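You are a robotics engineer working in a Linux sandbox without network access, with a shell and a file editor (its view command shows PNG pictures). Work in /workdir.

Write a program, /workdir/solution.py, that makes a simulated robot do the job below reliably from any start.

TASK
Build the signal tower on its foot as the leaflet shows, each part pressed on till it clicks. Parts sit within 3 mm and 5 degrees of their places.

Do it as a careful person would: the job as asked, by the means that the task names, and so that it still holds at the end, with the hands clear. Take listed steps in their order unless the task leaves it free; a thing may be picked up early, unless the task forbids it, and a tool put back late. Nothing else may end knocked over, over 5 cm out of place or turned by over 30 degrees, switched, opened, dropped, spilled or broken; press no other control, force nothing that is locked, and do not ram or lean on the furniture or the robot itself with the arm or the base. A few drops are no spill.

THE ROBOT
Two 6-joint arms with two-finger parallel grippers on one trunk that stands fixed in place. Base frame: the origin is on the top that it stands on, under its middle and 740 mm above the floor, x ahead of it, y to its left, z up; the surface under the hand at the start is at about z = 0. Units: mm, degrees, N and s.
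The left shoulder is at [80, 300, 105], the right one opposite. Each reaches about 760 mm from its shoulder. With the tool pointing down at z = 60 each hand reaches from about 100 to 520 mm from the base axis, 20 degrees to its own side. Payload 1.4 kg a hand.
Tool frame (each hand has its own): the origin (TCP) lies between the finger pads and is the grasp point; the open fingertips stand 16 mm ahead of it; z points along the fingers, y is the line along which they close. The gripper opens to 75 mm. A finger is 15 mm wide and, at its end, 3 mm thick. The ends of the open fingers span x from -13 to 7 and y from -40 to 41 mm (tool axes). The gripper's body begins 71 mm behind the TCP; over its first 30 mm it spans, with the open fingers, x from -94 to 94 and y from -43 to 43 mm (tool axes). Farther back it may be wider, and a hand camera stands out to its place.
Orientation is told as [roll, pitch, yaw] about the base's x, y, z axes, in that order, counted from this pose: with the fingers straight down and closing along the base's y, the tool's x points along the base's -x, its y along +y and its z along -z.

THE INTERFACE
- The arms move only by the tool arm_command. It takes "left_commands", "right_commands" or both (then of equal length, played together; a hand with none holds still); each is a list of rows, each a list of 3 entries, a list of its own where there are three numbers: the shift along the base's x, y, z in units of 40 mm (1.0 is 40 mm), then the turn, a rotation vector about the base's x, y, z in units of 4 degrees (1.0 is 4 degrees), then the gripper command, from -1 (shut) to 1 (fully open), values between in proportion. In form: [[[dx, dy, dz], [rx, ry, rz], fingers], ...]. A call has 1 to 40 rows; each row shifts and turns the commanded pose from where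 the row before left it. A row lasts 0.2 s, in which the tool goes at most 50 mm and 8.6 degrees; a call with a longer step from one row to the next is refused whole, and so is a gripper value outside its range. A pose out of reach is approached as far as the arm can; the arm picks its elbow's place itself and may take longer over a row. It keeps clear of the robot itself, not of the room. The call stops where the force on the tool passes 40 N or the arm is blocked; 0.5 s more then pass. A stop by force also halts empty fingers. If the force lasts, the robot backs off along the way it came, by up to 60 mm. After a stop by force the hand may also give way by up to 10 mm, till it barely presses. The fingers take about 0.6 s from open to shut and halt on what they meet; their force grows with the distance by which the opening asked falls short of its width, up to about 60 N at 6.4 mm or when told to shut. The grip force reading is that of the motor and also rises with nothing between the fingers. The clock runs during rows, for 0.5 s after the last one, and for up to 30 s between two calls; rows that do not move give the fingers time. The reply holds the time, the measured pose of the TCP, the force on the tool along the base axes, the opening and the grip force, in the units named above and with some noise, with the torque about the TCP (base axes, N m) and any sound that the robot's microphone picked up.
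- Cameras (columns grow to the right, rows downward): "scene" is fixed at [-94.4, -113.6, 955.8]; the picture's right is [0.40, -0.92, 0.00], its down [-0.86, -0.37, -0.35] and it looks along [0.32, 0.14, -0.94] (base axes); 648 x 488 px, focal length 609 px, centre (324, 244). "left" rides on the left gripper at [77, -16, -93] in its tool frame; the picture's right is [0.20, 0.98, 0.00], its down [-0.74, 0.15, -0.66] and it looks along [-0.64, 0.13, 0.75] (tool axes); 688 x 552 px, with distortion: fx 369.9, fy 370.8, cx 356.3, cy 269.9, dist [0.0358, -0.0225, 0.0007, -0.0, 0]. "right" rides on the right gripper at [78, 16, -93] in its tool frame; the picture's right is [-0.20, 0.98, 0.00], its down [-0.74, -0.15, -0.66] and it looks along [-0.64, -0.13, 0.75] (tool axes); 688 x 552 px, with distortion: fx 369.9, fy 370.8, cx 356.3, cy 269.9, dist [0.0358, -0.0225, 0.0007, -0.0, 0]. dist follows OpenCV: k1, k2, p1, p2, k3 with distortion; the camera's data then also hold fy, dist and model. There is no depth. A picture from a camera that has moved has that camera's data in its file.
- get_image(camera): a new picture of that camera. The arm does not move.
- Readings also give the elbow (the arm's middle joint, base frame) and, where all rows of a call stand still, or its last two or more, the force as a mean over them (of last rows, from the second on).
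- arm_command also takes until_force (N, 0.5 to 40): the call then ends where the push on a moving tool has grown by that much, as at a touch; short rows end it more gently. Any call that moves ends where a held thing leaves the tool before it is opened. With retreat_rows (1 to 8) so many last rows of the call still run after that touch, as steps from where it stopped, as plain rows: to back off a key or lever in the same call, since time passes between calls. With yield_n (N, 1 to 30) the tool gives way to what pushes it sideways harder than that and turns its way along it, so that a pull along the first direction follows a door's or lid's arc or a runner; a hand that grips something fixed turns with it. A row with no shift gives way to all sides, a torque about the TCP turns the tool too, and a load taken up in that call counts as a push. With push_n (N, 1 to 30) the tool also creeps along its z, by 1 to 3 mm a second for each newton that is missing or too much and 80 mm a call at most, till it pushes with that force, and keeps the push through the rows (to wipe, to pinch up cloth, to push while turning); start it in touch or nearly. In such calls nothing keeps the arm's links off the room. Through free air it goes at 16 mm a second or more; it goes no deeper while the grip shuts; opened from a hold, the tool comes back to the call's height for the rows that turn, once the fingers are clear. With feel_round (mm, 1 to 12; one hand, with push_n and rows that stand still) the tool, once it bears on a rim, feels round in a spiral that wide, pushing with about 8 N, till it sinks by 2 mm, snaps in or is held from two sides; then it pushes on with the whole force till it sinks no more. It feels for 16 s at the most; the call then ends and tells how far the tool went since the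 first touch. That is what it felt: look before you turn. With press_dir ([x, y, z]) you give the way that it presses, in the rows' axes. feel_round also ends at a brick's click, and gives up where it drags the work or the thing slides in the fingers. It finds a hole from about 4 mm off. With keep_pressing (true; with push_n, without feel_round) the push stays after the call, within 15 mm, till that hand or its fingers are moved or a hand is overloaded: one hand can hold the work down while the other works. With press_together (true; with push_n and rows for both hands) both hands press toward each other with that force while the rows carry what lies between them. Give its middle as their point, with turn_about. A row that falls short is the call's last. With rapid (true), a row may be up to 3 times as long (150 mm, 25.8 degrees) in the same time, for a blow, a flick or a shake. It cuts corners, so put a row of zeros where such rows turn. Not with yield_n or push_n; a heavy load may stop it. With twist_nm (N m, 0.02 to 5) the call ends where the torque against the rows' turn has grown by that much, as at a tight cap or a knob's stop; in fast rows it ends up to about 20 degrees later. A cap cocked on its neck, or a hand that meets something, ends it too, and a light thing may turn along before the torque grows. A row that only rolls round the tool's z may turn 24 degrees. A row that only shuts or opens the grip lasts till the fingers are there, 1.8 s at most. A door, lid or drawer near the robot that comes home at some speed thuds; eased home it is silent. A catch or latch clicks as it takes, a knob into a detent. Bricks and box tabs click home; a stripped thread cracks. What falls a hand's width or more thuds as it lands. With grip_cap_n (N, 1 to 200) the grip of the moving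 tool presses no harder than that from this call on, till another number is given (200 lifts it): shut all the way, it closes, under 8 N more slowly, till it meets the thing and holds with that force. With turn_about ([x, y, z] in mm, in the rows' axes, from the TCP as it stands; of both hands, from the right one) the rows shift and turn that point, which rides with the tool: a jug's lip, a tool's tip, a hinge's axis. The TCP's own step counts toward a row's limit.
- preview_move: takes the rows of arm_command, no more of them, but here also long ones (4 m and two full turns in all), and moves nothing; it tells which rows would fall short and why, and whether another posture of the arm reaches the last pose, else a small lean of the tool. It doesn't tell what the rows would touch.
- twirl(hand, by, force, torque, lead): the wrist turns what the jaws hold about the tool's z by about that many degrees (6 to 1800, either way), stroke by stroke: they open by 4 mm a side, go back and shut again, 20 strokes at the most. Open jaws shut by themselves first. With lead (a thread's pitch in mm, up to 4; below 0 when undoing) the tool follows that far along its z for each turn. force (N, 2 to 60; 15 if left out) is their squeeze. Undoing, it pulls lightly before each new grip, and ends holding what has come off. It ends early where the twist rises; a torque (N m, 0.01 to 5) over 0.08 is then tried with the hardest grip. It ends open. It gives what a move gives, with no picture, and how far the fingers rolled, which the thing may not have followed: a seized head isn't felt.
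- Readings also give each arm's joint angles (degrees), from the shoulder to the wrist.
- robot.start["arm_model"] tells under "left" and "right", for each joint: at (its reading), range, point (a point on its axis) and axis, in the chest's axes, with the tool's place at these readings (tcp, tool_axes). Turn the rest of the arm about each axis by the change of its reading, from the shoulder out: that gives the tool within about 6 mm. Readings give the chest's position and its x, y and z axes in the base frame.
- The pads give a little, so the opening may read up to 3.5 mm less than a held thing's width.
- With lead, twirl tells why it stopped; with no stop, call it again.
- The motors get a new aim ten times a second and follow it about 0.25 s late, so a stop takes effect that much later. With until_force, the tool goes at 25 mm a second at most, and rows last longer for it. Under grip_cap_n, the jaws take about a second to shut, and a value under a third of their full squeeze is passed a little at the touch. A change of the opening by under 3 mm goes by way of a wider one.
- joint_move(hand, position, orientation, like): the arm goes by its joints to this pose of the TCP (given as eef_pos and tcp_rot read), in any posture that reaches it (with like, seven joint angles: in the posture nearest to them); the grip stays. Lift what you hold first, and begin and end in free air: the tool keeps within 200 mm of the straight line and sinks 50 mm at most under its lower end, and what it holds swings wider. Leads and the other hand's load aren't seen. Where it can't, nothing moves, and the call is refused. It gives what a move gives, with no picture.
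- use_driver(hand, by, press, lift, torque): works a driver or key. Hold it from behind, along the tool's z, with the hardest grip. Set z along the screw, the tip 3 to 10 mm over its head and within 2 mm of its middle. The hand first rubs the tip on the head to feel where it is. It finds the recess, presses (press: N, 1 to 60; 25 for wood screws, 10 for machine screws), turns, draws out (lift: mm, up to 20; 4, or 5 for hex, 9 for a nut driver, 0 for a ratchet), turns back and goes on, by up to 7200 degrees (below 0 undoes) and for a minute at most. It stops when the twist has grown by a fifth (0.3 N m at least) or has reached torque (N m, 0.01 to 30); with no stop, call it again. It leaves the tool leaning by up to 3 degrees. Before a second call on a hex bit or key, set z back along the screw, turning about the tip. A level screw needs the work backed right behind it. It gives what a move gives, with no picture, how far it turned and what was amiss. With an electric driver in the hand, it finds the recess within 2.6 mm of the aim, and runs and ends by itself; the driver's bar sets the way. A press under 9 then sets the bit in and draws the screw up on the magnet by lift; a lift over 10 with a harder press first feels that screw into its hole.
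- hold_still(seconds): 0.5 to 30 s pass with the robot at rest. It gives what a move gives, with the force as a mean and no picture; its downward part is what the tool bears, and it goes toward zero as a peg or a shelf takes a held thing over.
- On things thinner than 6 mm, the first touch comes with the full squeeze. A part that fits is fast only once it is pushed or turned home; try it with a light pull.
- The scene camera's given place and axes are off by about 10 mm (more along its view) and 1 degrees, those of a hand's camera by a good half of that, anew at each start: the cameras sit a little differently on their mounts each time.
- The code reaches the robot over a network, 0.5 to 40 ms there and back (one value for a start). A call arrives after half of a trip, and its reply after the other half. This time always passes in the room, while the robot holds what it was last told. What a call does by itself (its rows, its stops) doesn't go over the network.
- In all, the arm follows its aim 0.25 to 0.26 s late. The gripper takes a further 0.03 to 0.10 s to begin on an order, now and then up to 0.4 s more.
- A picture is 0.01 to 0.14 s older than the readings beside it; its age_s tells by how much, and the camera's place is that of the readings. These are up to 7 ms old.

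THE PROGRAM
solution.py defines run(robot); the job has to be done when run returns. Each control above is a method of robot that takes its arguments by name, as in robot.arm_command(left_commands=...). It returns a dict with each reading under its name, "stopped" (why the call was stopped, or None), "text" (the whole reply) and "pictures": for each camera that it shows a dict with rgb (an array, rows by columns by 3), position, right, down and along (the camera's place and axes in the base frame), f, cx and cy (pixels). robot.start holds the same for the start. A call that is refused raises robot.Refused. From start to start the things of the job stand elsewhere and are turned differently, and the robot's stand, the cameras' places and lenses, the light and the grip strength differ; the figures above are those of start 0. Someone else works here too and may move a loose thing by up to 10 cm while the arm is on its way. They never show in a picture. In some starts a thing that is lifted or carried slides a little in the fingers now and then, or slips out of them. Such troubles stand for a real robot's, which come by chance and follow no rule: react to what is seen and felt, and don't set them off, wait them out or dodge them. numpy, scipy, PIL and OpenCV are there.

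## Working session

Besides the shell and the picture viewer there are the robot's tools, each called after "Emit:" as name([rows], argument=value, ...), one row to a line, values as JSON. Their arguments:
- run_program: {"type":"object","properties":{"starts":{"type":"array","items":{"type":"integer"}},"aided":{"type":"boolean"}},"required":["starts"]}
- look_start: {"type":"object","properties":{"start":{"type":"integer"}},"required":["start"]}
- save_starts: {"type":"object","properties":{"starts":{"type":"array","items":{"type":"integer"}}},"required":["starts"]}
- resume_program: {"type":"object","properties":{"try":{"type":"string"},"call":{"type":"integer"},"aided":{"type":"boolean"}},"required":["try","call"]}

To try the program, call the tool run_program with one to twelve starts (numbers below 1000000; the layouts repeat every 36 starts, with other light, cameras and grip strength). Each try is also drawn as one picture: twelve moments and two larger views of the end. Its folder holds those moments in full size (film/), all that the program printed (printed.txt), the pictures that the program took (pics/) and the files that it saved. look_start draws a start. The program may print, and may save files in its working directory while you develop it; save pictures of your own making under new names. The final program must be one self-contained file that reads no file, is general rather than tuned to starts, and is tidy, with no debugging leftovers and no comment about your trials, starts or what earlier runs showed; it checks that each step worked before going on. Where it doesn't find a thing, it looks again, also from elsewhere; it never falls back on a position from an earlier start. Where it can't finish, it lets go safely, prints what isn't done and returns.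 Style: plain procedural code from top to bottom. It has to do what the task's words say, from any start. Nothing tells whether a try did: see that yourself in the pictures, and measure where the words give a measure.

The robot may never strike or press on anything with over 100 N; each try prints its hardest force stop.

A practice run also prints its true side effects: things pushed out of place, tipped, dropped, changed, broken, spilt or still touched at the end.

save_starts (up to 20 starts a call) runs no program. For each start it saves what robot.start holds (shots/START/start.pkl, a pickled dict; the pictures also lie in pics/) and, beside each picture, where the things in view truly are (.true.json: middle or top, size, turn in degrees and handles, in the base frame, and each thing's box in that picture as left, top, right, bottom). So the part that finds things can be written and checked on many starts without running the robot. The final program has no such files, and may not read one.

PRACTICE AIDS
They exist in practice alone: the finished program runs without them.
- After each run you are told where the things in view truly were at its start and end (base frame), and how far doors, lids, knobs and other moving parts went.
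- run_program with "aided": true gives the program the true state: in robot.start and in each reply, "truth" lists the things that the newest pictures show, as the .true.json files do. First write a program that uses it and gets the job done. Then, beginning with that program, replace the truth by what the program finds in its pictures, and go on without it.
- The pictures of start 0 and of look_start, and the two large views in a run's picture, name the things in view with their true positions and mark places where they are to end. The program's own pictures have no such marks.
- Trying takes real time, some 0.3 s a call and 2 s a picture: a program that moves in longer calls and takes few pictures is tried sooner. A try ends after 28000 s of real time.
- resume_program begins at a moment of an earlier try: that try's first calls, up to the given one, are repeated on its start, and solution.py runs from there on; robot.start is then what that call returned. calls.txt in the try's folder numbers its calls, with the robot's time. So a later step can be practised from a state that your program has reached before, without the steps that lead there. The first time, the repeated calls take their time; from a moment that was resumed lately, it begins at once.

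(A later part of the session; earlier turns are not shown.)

```bash
cd /workdir && wc -l src/* && cat src/a_head.py src/b_arm.py
```

```text
  117 src/a_head.py
  182 src/b_arm.py
  236 src/c_fit.py
  133 src/d_find.py
   97 src/e_move.py
  160 src/f_look.py
  376 src/g_job.py
 1301 total
"""Builds the signal tower on its foot, part by part, and presses each part on till it clicks.

Lengths are in mm and angles in degrees, in the robot's base frame. The scene camera finds
the things roughly; each grasp and each joint is then lined up with the hand's own camera.
"""
import re
from contextlib import suppress

import cv2
import numpy as np
from scipy.sparse.csgraph import dijkstra
from scipy.spatial.distance import cdist
from scipy.spatial.transform import Rotation

# The parts in the leaflet's order.
ORDER = ['black base', 'green lamp', 'green lens', 'yellow lamp', 'yellow lens',
         'red lamp', 'red lens', 'grey buzzer', 'white cap']

# For each kind, about its own axis: how much it adds to the tower, its full height, the height
# at which the fingertips grasp it, its solids (radius, bottom, top) and its edges (radius, height).
KINDS = {
    'foot': dict(rise=26, height=36, solids=[(12.4, 6, 26), (9, 26, 35.2)],
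                 rings=[(12.5, 6), (12.3, 25.8), (9, 26), (8.7, 35.2)]),
    'base': dict(rise=24, height=29, grasp=5, solids=[(24.9, 0, 23.6), (20, 24, 27.8), (18.8, 28, 29)],
                 rings=[(24.9, 0), (24.75, 24), (20, 24), (20.1, 27.8), (18.8, 29), (13.2, 29), (6.6, 29)]),
    'lamp': dict(rise=12, height=38, grasp=2, solids=[(24.9, 0, 11.6), (20.1, 12, 15.8), (18.8, 16, 17), (7.9, 17, 37)],
                 rings=[(25, 0), (24.65, 12), (20.1, 12), (20.2, 15.8), (18.8, 17), (8, 17), (7.9, 37), (6.9, 38)]),
    'lens': dict(rise=32, height=37, grasp=8, solids=[(24.8, 0, 31.8), (20, 32, 35.8), (18.8, 36, 37)],
                 rings=[(25.05, -0.2), (25, 32), (20.1, 32), (20.1, 35.9), (18.8, 37), (15.85, 37)]),
    'buzzer': dict(rise=22, height=27, grasp=4, solids=[(25.1, 0, 21.6), (20, 22, 25.8), (18.8, 26, 27)],
                   rings=[(25, 0), (24.7, 22), (20.1, 22), (20.1, 25.8), (18.8, 27)]),
    'cap': dict(rise=17, height=17, grasp=1.5, solids=[(25.1, 0, 11)], rings=[(25.15, -0.2), (24.95, 11.1)],
                dome=(25, 6.5, 10.5)),
}
RADIUS = 25                                     # of every part
BOARD = (155, 210, 265)                         # a leaflet's slanted face: depth, half width, height
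TABLE = ((-110, -560), (540, 560))              # the corners of where things are looked for
LOW_THINGS = 42                                 # nothing that lies on the table is higher

# The robot: its mast as cylinders (x, y, radius, top), an arm as balls (joint, share of the way
# to the next joint, radius), and about how far a degree of each joint moves the hand.
MAST = [(0, 0, 48, 95), (-15, 0, 38, 170), (-70, 0, 50, 330)]
ARM_BALLS = [(1, 0, 40), (1, 0.15, 36), (1, 0.3, 36), (1, 0.45, 36), (1, 0.6, 36), (1, 0.75, 36), (1, 0.9, 52),
             (1, 1, 52), (2, 0.15, 52), (2, 0.35, 36), (2, 0.5, 36), (2, 0.65, 36), (2, 0.8, 36), (2, 1, 46),
             (3, 0.6, 42), (3, 1.2, 42)]
REACH_OF_JOINTS = np.array([6, 6, 5, 4, 3, 1.5])
STIFFNESS_OF_JOINTS = np.array([40, 40, 40, 1, 1, 1])
HANDS = {'left': -1, 'right': 1}                # the side of the tool's y that its camera is on
JOINTS = [0, 1, 3, 4, 5, 6]                     # the readings that belong to moving joints
OPEN = 75                                       # the full opening of the fingers
PAD = np.array([-1, 0, 17.0])                   # the middle of the fingertips, in the tool frame
TIP = np.array([3, 0, 17.0])                    # their edge that is lowest when they lean
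UP = np.array([0, 0, 1.0])
DOWN = np.diag([-1.0, 1, -1])                   # the tool's axes with the fingers straight down

WINDOW = 14                                     # pixels that a shape is shifted each way in a close search
HOVER = 68                                      # the fingertips' height before and after a grasp
TOWER_LEANS = (10, 20, 25, 30, 35)              # how the fingers may lean at the tower
TABLE_LEANS = (-20, -10, 0) + TOWER_LEANS + (40,)
SIDE_LEAN = -53                                 # for a grip round the standing tower
ROOMY, TIGHT = (3, 7, 15), (-3, 3, 7.5)         # least room (mm), least slack of the joints, step of the heading

S = {}                                          # the robot, its last reply and what is known


# ---------------------------------------------------------------- geometry

def unit(v):
    return v / np.maximum(np.linalg.norm(v, axis=-1, keepdims=True), 1e-9)


def norm(v):
    return np.linalg.norm(v, axis=-1)


def turn(vector):
    return Rotation.from_rotvec(np.asarray(vector, float), degrees=True).as_matrix()


def turn_of(matrix):
    return Rotation.from_matrix(matrix).as_rotvec(degrees=True)


def between(a, b):
    """The shortest turn from direction a to direction b."""
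    axis = np.cross(a, b)
    return turn(unit(axis) * np.degrees(np.arctan2(norm(axis), a @ b)))


def attitude(yaw, lean):
    """The tool's axes with the fingers leaning forward from straight down, heading along yaw."""
    return turn(np.multiply.outer(yaw, UP)) @ turn(np.multiply.outer(lean, [0, -1, 0])) @ DOWN


def tilt_of(R):
    return norm(turn_of(between(R[:, 2], UP)))


def kind_of(name):
    return KINDS[name.split()[-1]]


def grasp_height(name, lean):
    """How far above a part's bottom the middle of the leaning fingertips takes it."""
    return kind_of(name)['grasp'] + 5.5 * np.abs(np.sin(np.radians(lean)))


def seat_height(count):
    """Where the next part sits on a tower of so many parts."""
    return sum(kind_of(name)['rise'] for name in ['foot'] + ORDER[:count])


def tower_height(count):
    last = kind_of((['foot'] + ORDER)[count])
    return seat_height(count) - last['rise'] + last['height']


# ---------------------------------------------------------------- the arms' reach and room

def forward(hand, angles):
    """Joint points, joint axes, TCP and tool axes for rows of joint angles."""
    model = S['model'][hand]
    offset, bend = S['error'][hand]
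    R = np.tile(np.eye(3), (len(angles), 1, 1))
    shift = np.array(S['reply']['chest position']) + offset
    points, axes = [], []
    for angle, j in zip(angles.T, JOINTS):
        axis = unit(np.array(model['axis'][j]))
        points.append(R @ model['point'][j] + shift)
        axes.append(R @ axis)
        R = R @ turn(np.outer(angle - model['at'][j], axis))
        shift = points[-1] - R @ model['point'][j]
    tool = R @ np.transpose(model['tool_axes']) @ bend
    return np.stack(points, 1), np.stack(axes, 1), R @ model['tcp'] + shift, tool


def other_hand(hand):
    return 'left' if hand == 'right' else 'right'


def arm_base(hand):
    return np.array(S['model'][hand]['point'][0][:2])


def bearing(hand, p):
    d = np.asarray(p)[..., :2] - arm_base(hand)
    return np.degrees(np.arctan2(d[..., 1], d[..., 0]))


def joint_angles(hand):
    return np.array(S['reply'][hand + '_joint angles'])[JOINTS]


def inverse(hand, p, R):
    """Joint angles for rows of poses, and how far each stays from the joints' limits."""
    angles = np.tile([0, 25, 75, 60, 90, 0.0], (len(p), 1))
    angles[:, 0] = bearing(hand, p) * S['model'][hand]['axis'][0][2]
    for _ in range(16):
        points, axes, p_now, R_now = forward(hand, angles)
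        error = np.c_[p - p_now, 3.5 * turn_of(R @ R_now.transpose(0, 2, 1))]
        J = np.concatenate([np.cross(axes, p_now[:, None] - points) * np.pi / 180, 3.5 * axes], 2)
        step = np.linalg.solve(J @ J.transpose(0, 2, 1) + 0.03 * np.eye(6), J @ error[..., None])[..., 0]
        angles += step / np.maximum(np.abs(step).max(1, keepdims=True) / 25, 1)
    low, high = np.array(S['model'][hand]['range'])[JOINTS].T
    slack = np.minimum(angles - low - [0, 0, 15, 0, 15, 0], high - angles).min(1)
    return angles, np.where(norm(error) < 1, slack, -99)


def hand_balls(hand, gap):
    """Balls (x, y, z, radius) in the tool frame that fill the fingers, the gripper and its camera."""
    balls = [(x, side * (gap + thick) / 2, z, thick / 2)
             for z, far, thick in ((15, -6, 4), (3, -17, 6), (-11, -29, 8), (-22, -38, 12),
                                   (-36, -54, 18), (-52, -72, 25))
             for x in np.linspace(5 - thick / 2, far, 2 - far // 22) for side in (-1, 1)]
    balls += [(x, y, -81, 20) for x in np.linspace(-12, -74, 4) for y in np.linspace(-50, 50, 5)]
    balls += [(-44, 0, z, 36) for z in (-115, -145, -175)]
    side = HANDS[hand]
    return np.array(balls + [(88, 16 * side, -103, 26), (55, 12 * side, -120, 14), (20, 6 * side, -125, 16)])


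def body(hand, angles, gap, load=None):
    """Centres (by rows of joint angles) and radii of the balls that fill an arm, from its shoulder out."""
    points, _, p, R = forward(hand, angles)
    balls = hand_balls(hand, gap) if load is None else np.vstack([hand_balls(hand, gap), load])
    links = [points[:, a] + share * (points[:, a + 1] - points[:, a]) for a, share, _ in ARM_BALLS]
    centres = np.concatenate([np.stack(links, 1), p[:, None] + balls[:, :3] @ R.transpose(0, 2, 1)], 1)
    return centres, np.r_[[radius for _, _, radius in ARM_BALLS], balls[:, 3]]


def to_post(P, x, y, radius, top):
    """The distance of points from an upright cylinder."""
    side, over = np.hypot(P[..., 0] - x, P[..., 1] - y) - radius, P[..., 2] - top
    return np.where((side > 0) & (over > 0), np.hypot(side, over), np.maximum(side, over))


def to_board(P, board):
    """The distance of points from a leaflet and what is behind it."""
    depth, half, height = BOARD
    Q = (P - [board[0], board[1], 0]) @ turn(board[2] * UP)
    return np.max([Q @ unit(np.array([-height, 0, depth])), np.abs(Q[..., 1]) - half, Q[..., 2] - height], 0)


def clearance(hand, angles, gap, count, other, parts=None, load=None):
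    """For rows of joint angles, the least room round the arm, with a tower of count parts standing.

    other holds the other arm's joint angles. Without a list of the parts on the table,
    the whole table counts as covered by low things.
    """
    centres, radii = body(hand, angles, gap, load)
    x, y, _ = S['foot']
    tall = [to_post(centres, *post) for post in MAST + [(x, y, RADIUS, tower_height(count))]]
    tall += [to_board(centres, board) for board in S['boards']]
    tall += [centres[..., 1] - S['right limit'], S['boards'][0][0] + BOARD[0] - centres[..., 0]]
    gaps = [np.min(tall, 0) - 8]
    if parts is None:
        gaps.append(centres[..., 2] - LOW_THINGS)
    else:
        gaps += [to_post(centres, *p[:2], RADIUS, 38) for p in parts] + [centres[..., 2] + 20 * (radii < 14)]
    room = (np.min(gaps, 0) - radii).min(1)
    tool, tool_radii = centres[:, len(ARM_BALLS):], radii[len(ARM_BALLS):]
    own = [to_post(tool, *arm_base(side), 48, 90) for side in HANDS]
    own += [norm(tool - centres[:, k, None]) - radius for k, radius in enumerate((54, 40, 36, 36, 36, 36))]
    room = np.minimum(room, (np.min(own, 0) - tool_radii).min(1))
    theirs, their_radii = body(other_hand(hand), other[None], OPEN)
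    apart = cdist(centres.reshape(-1, 3), theirs[0]) - their_radii
    return np.minimum(room, (apart.min(1).reshape(len(angles), -1) - radii).min(1) - 10)


def stances(hand, place, heights, leans, count, parts, limits, slant=0):
    """For each lean that can put the fingertips at these heights over a place: (comfort, heading).

    With slant, the fingertips also lie ahead of the place by that share of the height.
    """
    least_room, least_slack, step = limits
    swing, lean = (a.ravel() for a in np.meshgrid(np.arange(-135, 136.0, step), leans))
    yaw = bearing(hand, place) + swing
    R = attitude(yaw, lean)
    room, slack = np.full((2, len(R)), 25.0)
    for height in heights:
        tips = place + height * (UP + slant * turn(np.outer(yaw, UP))[:, :, 0])
        angles, limit = inverse(hand, tips - R @ PAD, R)
        slack = np.minimum(slack, limit)
        if slack.max() <= least_slack:
            return {}
        room = np.minimum(room, clearance(hand, angles, OPEN, count, S['park'][other_hand(hand)], parts))
    comfort = room + np.minimum(room - 6, 0) + slack / 2 - np.abs(swing) / 10 - np.abs(lean - 20) / 4
    for side, spot, bad_yaw, bad_lean in S['failed']:
        if side == hand and norm(spot - place) < 25:
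            comfort -= 30 * (np.abs(yaw - bad_yaw) < 20) * (np.abs(lean - bad_lean) < 8)
    usable = [k for k in np.argsort(comfort) if room[k] > least_room and slack[k] > least_slack]
    return {lean[k]: (comfort[k], yaw[k]) for k in usable}


def give(hand):
    """How the soft arm yields to a push from below its fingertips: the fingertips' shift, the TCP's, and the turn."""
    points, axes, p, R = (a[0] for a in forward(hand, joint_angles(hand)[None]))
    J = np.cross(axes, p + R @ TIP - points)
    steps = J[:, 2] / STIFFNESS_OF_JOINTS
    steps /= steps @ J[:, 2]
    return steps @ J, steps @ np.cross(axes, p - points), np.degrees(steps @ axes)


def route(hand, goal, lean, load):
    """Joint angles, in short steps, that lead an arm to a goal clear of everything; or None."""
    other, gap = joint_angles(other_hand(hand)), max(S['reply'][hand + '_finger_gap'], S['grip'][hand])

    def room(angles):
        return clearance(hand, angles, gap, S['built'], other, load=load)

    def steps(a, b):
        return np.linspace(a, b, 2 + int(norm((b - a) * REACH_OF_JOINTS) / 15))

    yaw, far, high = (a.ravel() for a in np.meshgrid(np.arange(-75, 121, 15.0) * HANDS[hand],
                                                     (200, 260, 330, 410), (85, 150, 215, 275)))
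    R = attitude(yaw, np.maximum(lean, high / 9 - 5))
    tips = np.c_[arm_base(hand) + far[:, None] * (turn(np.outer(yaw, UP))[:, :2, 0]), high]
    waypoints, slack = inverse(hand, tips - R @ PAD, R)
    ends = np.array([joint_angles(hand), goal])
    room_at_ends = room(ends)
    for margin in (22, 12, 4):
        nodes = np.vstack([ends, waypoints[(slack > 4) & (room(waypoints) > margin)]])
        cost = cdist(nodes * REACH_OF_JOINTS, nodes * REACH_OF_JOINTS) + 40
        for _ in range(400):
            length, previous = dijkstra(cost, indices=1, return_predecessors=True)
            if np.isinf(length[0]):
                break
            path, node = [ends[:1]], 0
            while node != 1:
                leg = steps(nodes[node], nodes[previous[node]])
                from_ends = cdist(leg * REACH_OF_JOINTS, ends * REACH_OF_JOINTS)
                if (room(leg) < np.minimum(margin, (room_at_ends - 2 + 0.1 * from_ends).min(1))).any():
                    cost[node, previous[node]] = cost[previous[node], node] = np.inf
                    break
                path, node = path + [leg[1:]], previous[node]
            else:
                return np.vstack(path)
    return None
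```

```bash
cd /workdir && cat src/c_fit.py src/d_find.py
```

```text
# ---------------------------------------------------------------- fitting shapes to pictures

def view_of(picture):
    """A picture with its camera, ready for measuring."""
    u, _, vt = np.linalg.svd(np.array([picture['right'], picture['down'], picture['along']], float))
    image = cv2.GaussianBlur(np.log(picture['rgb'].astype(np.float32) + 25), (0, 0), 0.8)
    return dict(image=image, mask=np.zeros(image.shape[:2], np.float32),
                p=np.array(picture['position'], float), R=u @ vt,
                f=np.array([picture['f'], picture.get('fy', picture['f'])]),
                c=np.array([picture['cx'], picture['cy']]) - 0.5,
                dist=np.array(picture.get('dist', np.zeros(5)), float))


def project(view, P):
    Q = (P - view['p']) @ view['R'].T
    x, y = Q[..., 0] / np.maximum(Q[..., 2], 5), Q[..., 1] / np.maximum(Q[..., 2], 5)
    k1, k2, p1, p2, k3 = view['dist']
    r2 = np.minimum(x * x + y * y, 2)
    k = 1 + r2 * (k1 + r2 * (k2 + r2 * k3))
    bent = [x * k + 2 * p1 * x * y + p2 * (r2 + 2 * x * x), y * k + p1 * (r2 + 2 * y * y) + 2 * p2 * x * y]
    return np.stack(bent, -1) * view['f'] + view['c']


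def sample(image, uv, outside=None):
    """The image's values at any array of pixel positions."""
    flat = uv.reshape(-1, 2).astype(np.float32)
    grid = np.vstack([flat, np.zeros((-len(flat) % 1024, 2), np.float32)]).reshape(-1, 1024, 2)
    border = cv2.BORDER_REPLICATE if outside is None else cv2.BORDER_CONSTANT
    out = cv2.remap(image, grid, None, cv2.INTER_LINEAR, borderMode=border, borderValue=outside or 0)
    return out.reshape(-1, *image.shape[2:])[:len(flat)].reshape(*uv.shape[:-1], *image.shape[2:])


def in_sight(view, uv):
    return sample(view['mask'], uv, outside=1) < 0.01


def masked(view, P):
    """The view with the hull of these points blanked out."""
    mask = view['mask'].copy()
    cv2.fillConvexPoly(mask, cv2.convexHull(project(view, P).astype(np.int32)), 1)
    return dict(view, mask=mask)


def circle(r, z, step=2.0, x=0, y=0):
    """Points (x, y, z) and tangents along a level circle."""
    t = np.linspace(0, 2 * np.pi, max(int(2 * np.pi * r / step), 8), endpoint=False)
    return np.c_[x + r * np.cos(t), y + r * np.sin(t), 0 * t + z, -np.sin(t), np.cos(t), 0 * t]


def line(a, b, step=2.0):
    d = np.subtract(b, a)
    count = max(int(norm(d) / step), 1)
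    return np.c_[a + np.outer((np.arange(count) + 0.5) / count, d), np.tile(unit(d), (count, 1))]


def polygon(corners, step):
    return np.vstack([line(corners[i - 1], corners[i], step) for i in range(len(corners))])


def tower_shape(count, levels=4):
    """The top levels of a tower of so many parts, with its origin on the next seat."""
    names = (['foot'] + ORDER[:count])[-levels:]
    shape = dict(solids=[], rings=[])
    z = -sum(kind_of(name)['rise'] for name in names)
    for name in names:
        kind, shown = kind_of(name), None if name == names[-1] else 1
        shape['solids'] += [(r, low + z, high + z) for r, low, high in kind['solids'][:shown]]
        shape['rings'] += [(r, height + z) for r, height in kind['rings'][:shown]]
        if name == 'foot':
            corners = np.array([(1, 1), (-1, 1), (-1, -1), (1, -1)])
            screws = [circle(4.45, z + 6.2, 1.5, *(32.5 * corner)) for corner in corners]
            plate = polygon(np.c_[39.7 * corners, np.full(4, z + 5.8)], 4)
            label = polygon(np.c_[corners * [4.6, 20.4] - [28.3, 0], np.full(4, z + 6)], 3)
            shape['marks'] = np.vstack(screws + [plate, label])
        z += kind['rise']
    return shape


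def with_dome(E, eye, step, radius, height, middle):
    """Edge points with the skyline of a flattened ball on top of them, less those that the ball hides."""
    scale, rim = np.array([radius, radius, height]), E[:, 2].max()
    e = (eye - middle * UP) / scale
    skyline = circle(np.sqrt(1 - 1 / (e @ e)), 1 / norm(e), step / radius).reshape(-1, 2, 3)
    skyline = skyline @ between(UP, unit(e)).T * scale
    skyline = np.c_[skyline[:, 0] + middle * UP, unit(skyline[:, 1])]
    shown = (E[:, 2] < rim) | (E[:, :2] @ eye[:2] > 0) | ((E[:, :3] - middle * UP) / scale @ e > 1)
    return np.vstack([E[shown], skyline[skyline[:, 2] > rim]])


def outline(shape, eye, step):
    """Points and tangents of the edges of a shape that show from eye (in the shape's own frame)."""
    lines = [circle(r, z, step) for r, z in shape['rings']] + [shape.get('marks', np.zeros((0, 6)))]
    for r, low, high in shape['solids']:
        half = np.arccos(r / max(norm(eye[:2]), r))
        for t in np.arctan2(eye[1], eye[0]) + np.array([-half, half]):
            x, y = r * np.cos(t), r * np.sin(t)
            lines.append(line((x, y, low + 0.5), (x, y, high - 0.5), step))
    E = np.vstack(lines)
    if 'dome' in shape:
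        E = with_dome(E, eye, step, *shape['dome'])
    P, ray = E[:, :3], eye - E[:, :3] + 1e-6
    a, b = norm(ray[:, :2]) ** 2, (ray[:, :2] * P[:, :2]).sum(1)
    shown = np.ones(len(E), bool)
    for r, low, high in shape['solids']:
        root = np.sqrt(np.maximum(b * b - a * (norm(P[:, :2]) ** 2 - (r - 0.3) ** 2), 0))
        ends = (np.array([[low + 0.1], [high - 0.3]]) - P[:, 2]) / ray[:, 2]
        enter = np.maximum(np.maximum((-b - root) / a, ends.min(0)), 1e-3)
        shown &= np.minimum((root - b) / a, ends.max(0)) < enter + 1e-3
    return E[shown]


def edge_pixels(view, E):
    """Where these edge points are in the picture, and the normals of the edges there."""
    uv = project(view, E[:, :3])
    along = unit(project(view, E[:, :3] + 0.2 * E[:, 3:]) - uv)
    return uv, along[:, ::-1] * [1, -1]


def placed(view, shape, p, R, step=2.0):
    """The edge points of a shape at a pose that are in sight: in space, in pixels, and their normals."""
    E = outline(shape, (view['p'] - p) @ R, step)
    E = np.c_[E[:, :3] @ R.T + p, E[:, 3:] @ R.T]
    uv, normal = edge_pixels(view, E)
    keep = in_sight(view, uv)
    return E[keep, :3], uv[keep], normal[keep]


def nearest_edges(view, uv, normal, reach):
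    """For each pixel, how far along its normal the best edge lies, and how strong that is."""
    offsets = np.arange(-reach - 1.5, reach + 1.6, 0.5)
    across = uv[:, None] + normal[:, None] * offsets[:, None]
    along = normal[:, None, ::-1] * [1, -1]
    profile = sum(sample(view['image'], across + s * along) for s in (-1.5, 0, 1.5)) / 3
    slope, offsets = norm(profile[:, 2:] - profile[:, :-2]), offsets[2:-2]
    before, here, after = slope[:, :-2], slope[:, 1:-1], slope[:, 2:]
    worth = np.sqrt(here) * ((here >= after) & (here > before)) * np.exp(-0.5 * (offsets / (0.6 * reach + 0.5)) ** 2)
    best = np.arange(len(uv)), worth.argmax(1)
    curve = np.minimum(before[best] - 2 * here[best] + after[best], -1e-6)
    offset = offsets[best[1]] + 0.25 * np.clip((before[best] - after[best]) / curve, -1, 1)
    return offset, here[best] * (worth[best] > 0)


def refine(view, shape, p, R, guess, spread, step=2.0):
    """Draws a shape onto the picture's edges; spread tells how far each number of the pose may be from the guess."""
    stiffness = 1 / np.array(spread, float) ** 2
    for reach in (2.5, 2, 1.5, 1.5, 1.5):
        P, uv, normal = placed(view, shape, p, R, step)
        if len(P) < 20:
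            return dict(p=p, R=R, share=0, score=0)
        offset, strength = nearest_edges(view, uv, normal, reach)
        moves = np.array([0 * P + e for e in np.eye(3)] + [np.cross(e, P - p) * np.pi / 180 for e in R.T])
        J = ((project(view, P + 0.1 * moves) - uv) * normal).sum(2).T * 10
        back, x = np.r_[guess[0] - p, turn_of(R.T @ guess[1])], np.zeros(6)
        for _ in range(6):
            weight = 0.5 * np.clip(strength / 0.1, 0, 1) ** 2 / (1 + ((offset - J @ x) / (0.5 * reach)) ** 2) ** 2
            x = np.linalg.solve(J.T @ (J * weight[:, None]) + np.diag(stiffness),
                                J.T @ (weight * offset) + stiffness * back)
        p, R = p + x[:3], R @ turn(x[3:])
    miss = np.abs(offset - J @ x)
    votes = np.sqrt(np.minimum(strength / 0.25, 1)) / (1 + (miss / 0.75) ** 2)
    return dict(p=p, R=R, share=np.mean((miss < 0.9) & (strength > 0.025)),
                score=(votes.sum() - 0.3 * stiffness @ (back - x) ** 2) / np.sqrt(len(P)))


def edge_scores(view, image, uv, normal, reach):
    """From -1 to 1: how well the picture's edges run across these normals."""
    along = normal[..., ::-1] * [1, -1]
    good, bad = (norm(sample(image, uv + reach * d) - sample(image, uv - reach * d)) for d in (normal, along))
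    return (good - bad) / (good + bad + 0.06) * in_sight(view, uv)


def rough_places(view, shape, p, R, span, depth):
    """The few places within span sideways and depth along its axis where a shape suits the picture best."""
    P, _, normal = placed(view, shape, p, R, 3.0)
    if len(P) < 15:
        return []
    pitch = max(2, span / 60)
    steps = np.arange(-span, span + 0.1, pitch)
    shifts = np.array([(x, y, z) for z in np.linspace(-depth, depth, 1 + 2 * int(np.ceil(depth / 9)))
                       for x in steps for y in steps if x * x + y * y <= span * span]) @ R.T
    pixels = pitch * view['f'][0] / norm(p - view['p'])
    image = cv2.GaussianBlur(view['image'], (0, 0), max(0.35 * pixels, 0.3))
    scores = edge_scores(view, image, project(view, P + shifts[:, None]), normal, max(pixels / 2, 1)).mean(1)
    places = []
    while len(places) < 5 and scores.max() > -1:
        places.append(p + shifts[scores.argmax()])
        scores[norm(np.cross(p + shifts - places[-1], unit(places[-1] - view['p']))) < 3 * pitch] = -1
    return places


def edge_windows(view):
    """For eight directions and each pixel, the window round it of how much an edge runs across that direction."""
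    gx, gy = cv2.Sobel(view['image'], -1, 1, 0, ksize=1), cv2.Sobel(view['image'], -1, 0, 1, ksize=1)
    xx, xy, yy = ((a * b) @ np.ones(3, np.float32) for a, b in ((gx, gx), (gx, gy), (gy, gy)))
    maps = []
    for t in np.arange(8) * np.pi / 4:
        bias = (xx - yy) / 2 * float(np.cos(t)) + xy * float(np.sin(t))
        slope = np.sqrt(np.abs((xx + yy) / 2 + bias)) - np.sqrt(np.abs((xx + yy) / 2 - bias))
        ridge = np.sqrt(np.clip((slope - cv2.GaussianBlur(np.maximum(slope, 0), (0, 0), 2)) / 0.15, 0, 1))
        maps.append(np.pad(cv2.GaussianBlur(ridge, (0, 0), 0.8) * (1 - view['mask']), WINDOW))
    return np.lib.stride_tricks.sliding_window_view(np.array(maps), (2 * WINDOW + 1,) * 2, axis=(1, 2))


def close_poses(view, windows, shape, p, R, depth, tilt):
    """Tries a shape at all distances, tilts and small shifts near a pose: the best (score, p, R) of each distance."""
    P, _, normal = placed(view, shape, p, R, 3.0)
    if len(P) < 15:
        return []
    direction = np.round(np.arctan2(normal[:, 1], normal[:, 0]) * 8 / np.pi).astype(int) % 8
    steps, middle = np.linspace(-tilt, tilt, 7), P.mean(0)
    spins = steps[1::2] if 'marks' in shape else [0]
    turns = turn([R @ (a, b, c) for a in steps for b in steps for c in spins if np.hypot(a, b) < 1.1 * tilt])
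    poses = []
    for far in np.linspace(-depth, depth, 11):
        centre = middle + far * unit(middle - view['p'])
        uv = project(view, centre + (P - middle) @ turns.transpose(0, 2, 1))
        uv = np.clip(uv.round(), 0, np.subtract(view['mask'].shape[::-1], 1)).astype(int)
        scores = np.array([windows[direction, v, u].sum(0) for u, v in uv.transpose(0, 2, 1)])
        k, v, u = np.unravel_index(scores.argmax(), scores.shape)
        ray = unit(centre - view['p'])
        moves = unit(view['R'][:2] - np.outer(view['R'][:2] @ ray, ray))
        shift = np.linalg.solve((project(view, centre + moves) - project(view, centre)).T, [u - WINDOW, v - WINDOW])
        poses.append((scores.max() / np.sqrt(len(P)), centre + shift @ moves + turns[k] @ (p - middle), turns[k] @ R))
    return poses


def locate(view, shape, p, R, span, tilt):
    """The best fit of a shape that lies within span (mm) and tilt (degrees) of a guessed pose."""
    windows, depth = edge_windows(view), min(span, 18)
    places = rough_places(view, shape, p, R, span, depth) if span > 6 else []
    poses = sum((close_poses(view, windows, shape, place, R, depth, tilt) for place in places + [p]), [])
    fits = [refine(view, shape, *start[1:], (p, R), [span / 4] * 3 + [tilt / 4] * 3)
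            for start in sorted(poses, key=lambda start: -start[0])[:5]]
    return max(fits, key=lambda fit: fit['score'], default=dict(p=p, R=R, share=0, score=0))


# ---------------------------------------------------------------- finding the things

USUAL_EDGES = dict(base=0.65, lamp=0.48, lens=0.6, buzzer=0.45, cap=0.72)   # of a part in full view
HUES = dict(red=(2, -1, -1), yellow=(1.3, 0.7, -2), green=(-1.6, 1.9, -0.3))


def ring_maps(view, xs, ys):
    """For each kind, how well its main edges fit at each place of a grid on the table."""
    step = xs[1] - xs[0]
    dx, dy = np.meshgrid(*[np.arange(-16, 17) * step] * 2, indexing='ij')
    angle, maps = 2 * np.arctan2(dy, dx), {}

    def ring(r, z):
        if (r, z) not in maps:
            uv = project(view, np.stack(np.meshgrid(xs, ys, z, indexing='ij'), -1)[:, :, 0])
            gx, gy = np.gradient(cv2.GaussianBlur(sample(view['image'], uv), (0, 0), 0.6), axis=(0, 1))
            scale = in_sight(view, uv) / ((gx * gx + gy * gy).sum(2) + 0.03 ** 2)
            kernel = np.exp(-0.5 * ((np.hypot(dx, dy) - r) / 1.5) ** 2)
            fields = (gx * gx - gy * gy).sum(2) * scale, (2 * gx * gy).sum(2) * scale
            maps[r, z] = sum(cv2.filter2D(field, -1, kernel * wave(angle) / kernel.sum())
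                             for field, wave in zip(fields, (np.cos, np.sin)))
        return maps[r, z]

    return {kind: (ring(25, 0) + ring(25, KINDS[kind]['solids'][0][2]) + ring(20, top)) / 3
            for kind, top in (('base', 27), ('lamp', 15), ('lens', 35), ('cap', 15))}


def above(value, limit, width):
    """A soft test of value > limit, from 0 to 1."""
    return np.clip(0.5 + (value - limit) / (2 * width), 0, 1)


def judge(view, kind, p):
    """How well the colours suit each part of this kind standing at p: name -> 0 to 1."""
    eye, top, height = view['p'] - p, KINDS[kind]['solids'][0][2], KINDS[kind]['height']

    def colours(*rings, near_side=False):
        P = np.vstack([circle(r, z)[:, :3] for r, z in rings])
        if near_side:
            P = P[unit(P[:, :2]) @ unit(eye[:2]) > 0.2]
        uv = project(view, P + p)
        return sample(view['image'], uv)[in_sight(view, uv)]

    table = colours((35, 0), (41, 0), near_side=True)
    skin = np.vstack([colours((22.5, top), (18, top + 4)), colours((25, top / 3), (25, top / 1.5), near_side=True)])
    middle, band = colours((3, height - 1)), colours((10, height - 1))
    if min(len(table), len(skin), len(middle), len(band)) < 5:
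        return {}
    table, skin, middle, band = (c - np.median(table, 0) for c in (table, skin, middle, band))
    light, middle_light, band_light = (np.median(c.mean(1)) for c in (skin, middle, band))
    if kind == 'base':
        return {'black base': above(-light, 0.3, 0.1) * above(0.25, np.ptp(np.median(skin, 0)), 0.08)
                * above(band_light - light, 0.2, 0.1)}
    if kind in ('buzzer', 'cap'):
        red, _, blue = np.median(band, 0)
        grey = above(0.16, np.ptp(np.median(band, 0)), 0.05) * above(0.14, np.median(np.abs(table)), 0.05)
        white = above(band_light + 2 * (red - blue), 0.11, 0.05)
        if kind == 'cap':
            return {'white cap': grey * white}
        return {'grey buzzer': grey * (1 - white) * above(0.03, light, 0.04) * above(band_light, -0.25, 0.08)}
    tint = np.median(skin[np.argsort(np.ptp(skin, axis=1))[-len(skin) // 3:]], 0)
    vivid = np.ptp(tint)
    filled = above(np.ptp(np.median(middle, 0)) / (vivid + 0.05), 0.45, 0.15) * above(middle_light - light, -0.1, 0.1)
    hue = max(HUES, key=lambda colour: unit(np.array(HUES[colour])) @ tint)
    if kind == 'lamp':
        return {hue + ' lamp': filled * above(np.ptp(np.median(skin, 0)), 0.2, 0.08)}
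    hollow = (1 - filled) * above(-middle_light, 0.2, 0.1)
    glare = 0.8 * above(light, 0, 0.1) * above(0.2, vivid, 0.05)        # hides the colour of a lens
    return {colour + ' lens': hollow * max(glare, (colour == hue) * above(vivid, 0.12, 0.08)) for colour in HUES}


def find_parts(view, low, high):
    """The upright parts that a view shows between two corners of the table: name -> (score, place)."""
    xs, ys = np.arange(low[0], high[0], 2.0), np.arange(low[1], high[1], 2.0)
    grid = np.stack(np.meshgrid(xs, ys, 0, indexing='ij'), -1)[:, :, 0]
    maps = ring_maps(view, xs, ys)
    maps['buzzer'] = maps['base']
    peaks, readings, found = np.max(list(maps.values()), 0), [], {}
    for _ in range(16):
        if peaks.max() < 0.3:
            break
        distance = norm(grid - grid.reshape(-1, 3)[peaks.argmax()])
        peaks[distance < 48] = 0
        for kind, scores in maps.items():
            p = grid[distance < 30][scores[distance < 30].argmax()]
            p = refine(view, KINDS[kind], p, np.eye(3), (p, np.eye(3)), (10, 10, 1, 0.3, 0.3, 1), 3.0)['p']
            uv, normal = edge_pixels(view, outline(KINDS[kind], view['p'] - p, 2.0) + np.r_[p, 0, 0, 0])
            reach = max(1, 0.7 * view['f'][0] / norm(p - view['p']))
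            edges = edge_scores(view, view['image'], uv, normal, reach).mean() / USUAL_EDGES[kind]
            readings += [(suits * edges, name, p * [1, 1, 0]) for name, suits in judge(view, kind, p).items()]
    for score, name, p in sorted(readings, key=lambda reading: -reading[0]):
        if score > 0.55 and name not in found and all(norm(p - other) > 48 for _, other in found.values()):
            found[name] = score, p
    return found


def board_corners(board):
    """The corners of a leaflet's face; board is the middle of its front edge (x, y) and its yaw."""
    depth, half, height = BOARD
    face = np.array([(0, -half, 0), (0, half, 0), (depth, half, height), (depth, -half, height)])
    return face @ turn(board[2] * UP).T + [board[0], board[1], 0]


def find_board(view, y_low, y_high):
    """The best fit of a standing leaflet, by its edges and its warm paper: (score, board)."""
    shifts = np.array([(x, y, 0) for x in range(310, 560, 4) for y in range(y_low, y_high, 8)])
    best = (0, None)
    for yaw in range(-9, 10, 2):
        corners = board_corners((0, 0, yaw))
        E = polygon(corners, 24)
        inward = np.cross(unit(np.cross(corners[1] - corners[0], corners[3] - corners[0])), E[:, 3:])
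        inner, outer = (project(view, E[:, :3] + s * inward + shifts[:, None]) for s in (6, -6))
        step = sample(view['image'], inner) - sample(view['image'], outer)
        votes = np.clip((step[..., 0] - step[..., 2]) / 0.08, -1, 1) + np.clip(step.mean(2) / 0.15, -0.3, 0.5)
        scores = (votes * in_sight(view, inner) * in_sight(view, outer)).mean(1)
        if scores.max() > best[0]:
            best = scores.max(), (*shifts[scores.argmax(), :2], yaw)
    return best


def without_robot(view, hands):
    """The view with the robot's fixed parts and these arms blanked out."""
    for x, y in [(0, 0)] + [arm_base(hand) for hand in HANDS]:
        view = masked(view, np.vstack([circle(36, z, 8, x, y)[:, :3] for z in (0, 90)]))
    for hand in hands:
        centres, radii = body(hand, joint_angles(hand)[None], S['reply'][hand + '_finger_gap'])
        for p, r in zip(centres[0], radii):
            depth = (p - view['p']) @ view['R'][2]
            if depth > 2 * r:
                cv2.circle(view['mask'], project(view, p).astype(int).tolist(), int(0.6 * r * view['f'][0] / depth), 1, -1)
    return view
```

```bash
cd /workdir && cat src/e_move.py src/f_look.py
```

```text
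# ---------------------------------------------------------------- moving

def reading(hand):
    """The TCP and the tool's axes as the motors tell them."""
    R = Rotation.from_euler('xyz', S['reply'][hand + '_tcp_rot'], degrees=True).as_matrix() @ DOWN
    return np.array(S['reply'][hand + '_eef_pos']), R


def pose(hand):
    """The TCP and the tool's axes, set right by what the hand's camera saw last."""
    (p, R), (offset, bend) = reading(hand), S['error'][hand]
    return p + offset, R @ bend


def ask(control, **arguments):
    """Calls a control of the robot, and counts the joints that are heard to click home or to let go."""
    try:
        reply = getattr(S['robot'], control)(**arguments)
    except S['robot'].Refused as refusal:
        raise RuntimeError(f'the robot refused a call: {refusal}') from None
    heard = ' '.join(re.findall(r'heard:(.*)', reply['text']))
    S['snaps'] += heard.count('snap')
    S['pops'] += heard.count('pop')
    return reply


def send(hand, shifts, turns):
    """Plays rows of shifts and turns, and checks that the arm got through with what it holds."""
    grip = 2 * S['grip'][hand] / OPEN - 1
    rows = [[(shift / 40).tolist(), (spin / 4).tolist(), grip] for shift, spin in zip(shifts, turns)]
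    S['hand'] = hand
    for first in range(0, len(rows), 40):
        S['reply'] = ask('arm_command', **{hand + '_commands': rows[first:first + 40]})
        if S['held'] and S['held']['hand'] == hand and S['reply'][hand + '_finger_gap'] < 40:
            lost, S['held'] = S['held']['name'], None
            raise RuntimeError(f'the {lost} slipped out of the fingers')
        if S['reply']['stopped'] or 'out of reach' in S['reply']['text']:
            raise RuntimeError(f"the {hand} arm stopped: {S['reply']['stopped'] or 'out of reach'}")


def nudge(hand, shift, spin=(0, 0, 0), pace=15):
    """Moves the commanded pose in a straight line, by at most pace a row."""
    count = 1 + int(max(norm(shift) / pace, norm(spin) / 4))
    send(hand, [np.divide(shift, count)] * count, [np.divide(spin, count)] * count)


def reach(hand, p, R, within=1.5, pace=15):
    """Goes straight to a pose, and makes up for what the soft joints fall short or overshoot."""
    p_now, R_now = pose(hand)
    nudge(hand, p - p_now, turn_of(R @ R_now.T), pace)
    for _ in range(5):
        miss = p - pose(hand)[0]
        if norm(miss[:2]) < within and abs(miss[2]) < max(within, 1.2):
            break
        if norm(miss) > 15 or S['reply'][hand + '_force'][2] > 12:
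            raise RuntimeError(f'something holds the {hand} hand back')
        nudge(hand, 0.7 * miss, pace=1.5)


def fingers(hand, gap):
    S['grip'][hand] = gap
    send(hand, np.zeros((3, 3)), np.zeros((3, 3)))


def go_to_angles(hand, goal, lean):
    held = S['held'] if S['held'] and S['held']['hand'] == hand else None
    load = None
    if held:
        P = np.vstack([circle(15, z, 15)[:, :3] for z in (10, kind_of(held['name'])['height'] - 10)])
        load = np.c_[P @ held['R'].T + held['p'], np.full(len(P), 10)]
    path = route(hand, goal, lean, load)
    if path is None:
        raise RuntimeError(f'the {hand} arm has no clear way')
    _, _, p, R = forward(hand, path)
    effort = np.maximum(norm(np.diff(p, axis=0)) / 28, norm(turn_of(R[1:] @ R[:-1].transpose(0, 2, 1))) / 6)
    progress = np.r_[0, np.cumsum(effort + 1e-6)]
    times = np.linspace(0, progress[-1], 2 + int(progress[-1]))
    _, _, p, R = forward(hand, np.transpose([np.interp(times, progress, column) for column in path.T]))
    p[0], R[0] = pose(hand)
    send(hand, np.diff(p, axis=0), turn_of(R[1:] @ R[:-1].transpose(0, 2, 1)))


def park(hand):
    if norm((joint_angles(hand) - S['park'][hand]) * REACH_OF_JOINTS) > 30:
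        go_to_angles(hand, S['park'][hand], 20)


def travel(hand, p, yaw, lean):
    """Takes the fingertips to a point above the low things, with the other arm out of the way."""
    park(other_hand(hand))
    R = attitude(yaw, lean)
    angles, slack = inverse(hand, (p - R @ PAD)[None], R[None])
    if slack[0] < 0:
        raise RuntimeError(f'the {hand} hand does not reach {p.round()}')
    go_to_angles(hand, angles[0], lean)


# ---------------------------------------------------------------- looking

# Corners of a finger (x, y beyond its pad, z), and its edges that the hand's camera shows:
# (corner, corner, 1 on the camera's side or -1 on the other, number of points).
FINGER = np.array([[4.9, 17.3, -36.1], [4.5, 7.3, -11], [4.2, 2.6, 16.8], [3.3, 0.1, 16.9], [-7.8, 0.6, 18],
                   [-20.7, 0.7, 4], [-43.5, 2.2, -21.2], [-6.6, -0.1, 16.3], [-19, -0.1, 2], [-36.7, 1.1, -17.7]])
FINGER_EDGES = [(0, 1, 1, 14), (1, 2, 1, 12), (2, 3, 1, 3), (3, 7, 1, 4), (7, 8, 1, 10), (8, 9, 1, 10),
                (0, 1, -1, 14), (1, 2, -1, 12), (2, 3, -1, 3), (3, 4, -1, 5), (4, 5, -1, 10), (5, 6, -1, 8)]


def fit_fingers(hand, picture):
    """Fits the outline of the open fingers: the share of it that lies on edges, and the view in the tool frame."""
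    view, (p, R) = view_of(picture), reading(hand)
    view.update(p=(view['p'] - p) @ R, R=view['R'] @ R)
    E = []
    for a, b, side, count in FINGER_EDGES:
        side *= HANDS[hand]
        edge = line(FINGER[a], FINGER[b], norm(FINGER[b] - FINGER[a]) / (count + 0.1))
        edge[:, 1] += S['reply'][hand + '_finger_gap'] / 2
        E.append(edge * [1, side, 1, -side, -1, -side])
    E = np.vstack(E)

    def moved(x):
        return dict(view, p=view['p'] + x[:3] @ view['R'], R=turn(x[3:]) @ view['R'])

    def fitted(x):
        stiffness = 1 / np.array([4, 4, 8, 0.5, 0.5, 0.5]) ** 2
        for span in (6, 4, 3, 2, 2, 1.5):
            uv, normal = edge_pixels(moved(x), E)
            offset, strength = nearest_edges(view, uv, normal, span)
            J = np.transpose([((project(moved(x + d), E[:, :3]) - uv) * normal).sum(1) for d in np.eye(6) / 100]) * 100
            weight = np.clip(strength / 0.15, 0, 1) ** 2 / (1 + (offset / (0.4 * span)) ** 2)
            x = x + np.linalg.solve(J.T @ (J * weight[:, None]) + np.diag(stiffness),
                                    J.T @ (weight * offset) - stiffness * x)
        return np.mean((np.abs(offset) < 1) & (strength > 0.03)), moved(x)

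    normal, grey, starts = edge_pixels(view, E)[1], view['image'].mean(2), []
    for depth in range(-24, 25, 3):
        shifts = np.array([(x, y, depth) for x in np.arange(-16, 16.1, 0.8) for y in np.arange(-16, 16.1, 0.8)])
        uv = project(view, E[:, :3] - (shifts @ view['R'])[:, None])
        scores = np.clip(sample(grey, uv + 3 * normal) - sample(grey, uv - 3 * normal), -0.1, 0.2).mean(1)
        starts.append((scores.max(), np.r_[shifts[scores.argmax()], 0, 0, 0]))
    return max((fitted(x) for _, x in sorted(starts, key=lambda start: -start[0])[:4]), key=lambda fit: fit[0])


def calibrate(hand):
    """Finds where the hand's camera truly sits in the tool frame."""
    fits = [fit_fingers(hand, S['robot'].start['pictures'][hand])]
    while fits[-1][0] < 0.85 and len(fits) < 4:
        nudge(hand, (-40, 0, 15))
        fits.append(fit_fingers(hand, ask('get_image', camera=hand)['pictures'][hand]))
    _, view = max(fits, key=lambda fit: fit[0])
    S['mount'][hand] = view['p'], view['R']


def on_hand(view, hand):
    """The view with its camera where the hand now is."""
    (p, R), (place, axes) = pose(hand), S['mount'][hand]
    return dict(view, p=p + R @ place, R=axes @ R.T)


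def look(hand):
    return on_hand(view_of(ask('get_image', camera=hand)['pictures'][hand]), hand)


def level(hand, fit, known, axes):
    """Sets the hand's pose right by a fitted upright thing whose place is known along some axes; gives that place."""
    (p, R), (offset, bend) = pose(hand), S['error'][hand]
    righting = between(fit['R'][:, 2], UP)
    place = p + righting @ (fit['p'] - p)
    shift = (known - place) * axes
    S['error'][hand] = offset + shift, turn(turn_of(bend @ R.T @ righting @ R))
    return place + shift


def note(found):
    """Takes sightings of parts on the table into the map."""
    done = ORDER[:S['built']] + ([S['held']['name']] if S['held'] else [])
    for name, (score, p) in found.items():
        news = name not in S['parts'] and all(norm(q - p) > 35 for q in S['parts'].values())
        if name not in done and norm(p - S['foot']) > 55 and (score > 0.85 or news):
            S['parts'] = {other: q for other, q in S['parts'].items() if norm(q - p) > 35}
            S['parts'][name] = p
            S['right limit'] = min(S['right limit'], p[1] - 150)


def table_only(view, hands):
    """The view without the robot, the leaflets and the tower."""
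    view = without_robot(view, hands)
    for board in S['boards']:
        view = masked(view, board_corners(board))
    return masked(view, np.vstack([circle(RADIUS, z, 8)[:, :3] for z in (0, tower_height(S['built']))]) + S['foot'])


def scene_view():
    view = view_of(ask('get_image', camera='scene')['pictures']['scene'])
    return dict(view, p=view['p'] + S['scene shift'])


def scan_scene():
    """Adds to the map what the scene camera shows, except where a hand has seen better."""
    found = find_parts(table_only(scene_view(), list(HANDS)), *TABLE)
    note({name: (score, p) for name, (score, p) in found.items()
          if not any(name == wrong and norm(p - q) < 30 for wrong, q in S['not there'])})


def scan_below(hand, view):
    p = pose(hand)[0][:2]
    note(find_parts(table_only(view, [hand]), p - 230, p + 230))


def see_part(hand, view, name, span):
    """Measures a part on the table with the hand's camera, and gives its place."""
    kind = name.split()[-1]
    fit = locate(view, KINDS[kind], S['parts'][name], np.eye(3), span, 6 if span > 10 else 2)
    coloured = kind in ('lamp', 'lens') and span > 10
    if fit['share'] < 0.55 or coloured and judge(view, kind, fit['p']).get(name, 0) < 0.5:
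        S['not there'].append((name, S['parts'].pop(name)))
        scan_below(hand, view)
        raise RuntimeError(f'the {name} is not where it was')
    S['parts'][name] = level(hand, fit, np.zeros(3), UP)
    return S['parts'][name]


def without_part(view, name, fit):
    r, low, high = kind_of(name)['solids'][0]
    return masked(view, np.vstack([circle(r + 1, z)[:, :3] for z in (low - 1, high)]) @ fit['R'].T + fit['p'])


def near_or_far(view, name, p, R, span):
    """Fits a part close to where it should be, unless one that has slid or tipped suits the picture clearly better."""
    fit = locate(view, kind_of(name), p, R, span, span / 2)
    if fit['share'] < 0.65:
        far = locate(view, kind_of(name), p, R, 16, 12)
        if far['score'] > 1.12 * fit['score']:
            return far
    return fit


def see_held(hand, view):
    """Measures how the part sits in the fingers; gives the view without it."""
    held, (p, R) = S['held'], pose(hand)
    fit = near_or_far(view, held['name'], p + R @ held['p'], R @ held['R'], 4)
    if fit['share'] < 0.45:
        raise RuntimeError(f"the {held['name']} does not show between the fingers")
    held.update(p=(fit['p'] - p) @ R, R=turn(turn_of(R.T @ fit['R'])))
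    return without_part(view, held['name'], fit)


def see_tower(hand, view, count, span, levels=4):
    """Measures the top of a tower of so many parts, and sets the hand's pose right by it."""
    seat = S['foot'] + seat_height(count) * UP
    fit = locate(view, tower_shape(count, levels), seat, np.eye(3), span, 6 if span > 10 else 1.5)
    if fit['share'] < 0.55 and span < 100:
        return see_tower(hand, view, count, 2.5 * span, levels)
    if fit['share'] < 0.55:
        raise RuntimeError('the top of the tower does not show')
    return level(hand, fit, seat, 1)
```

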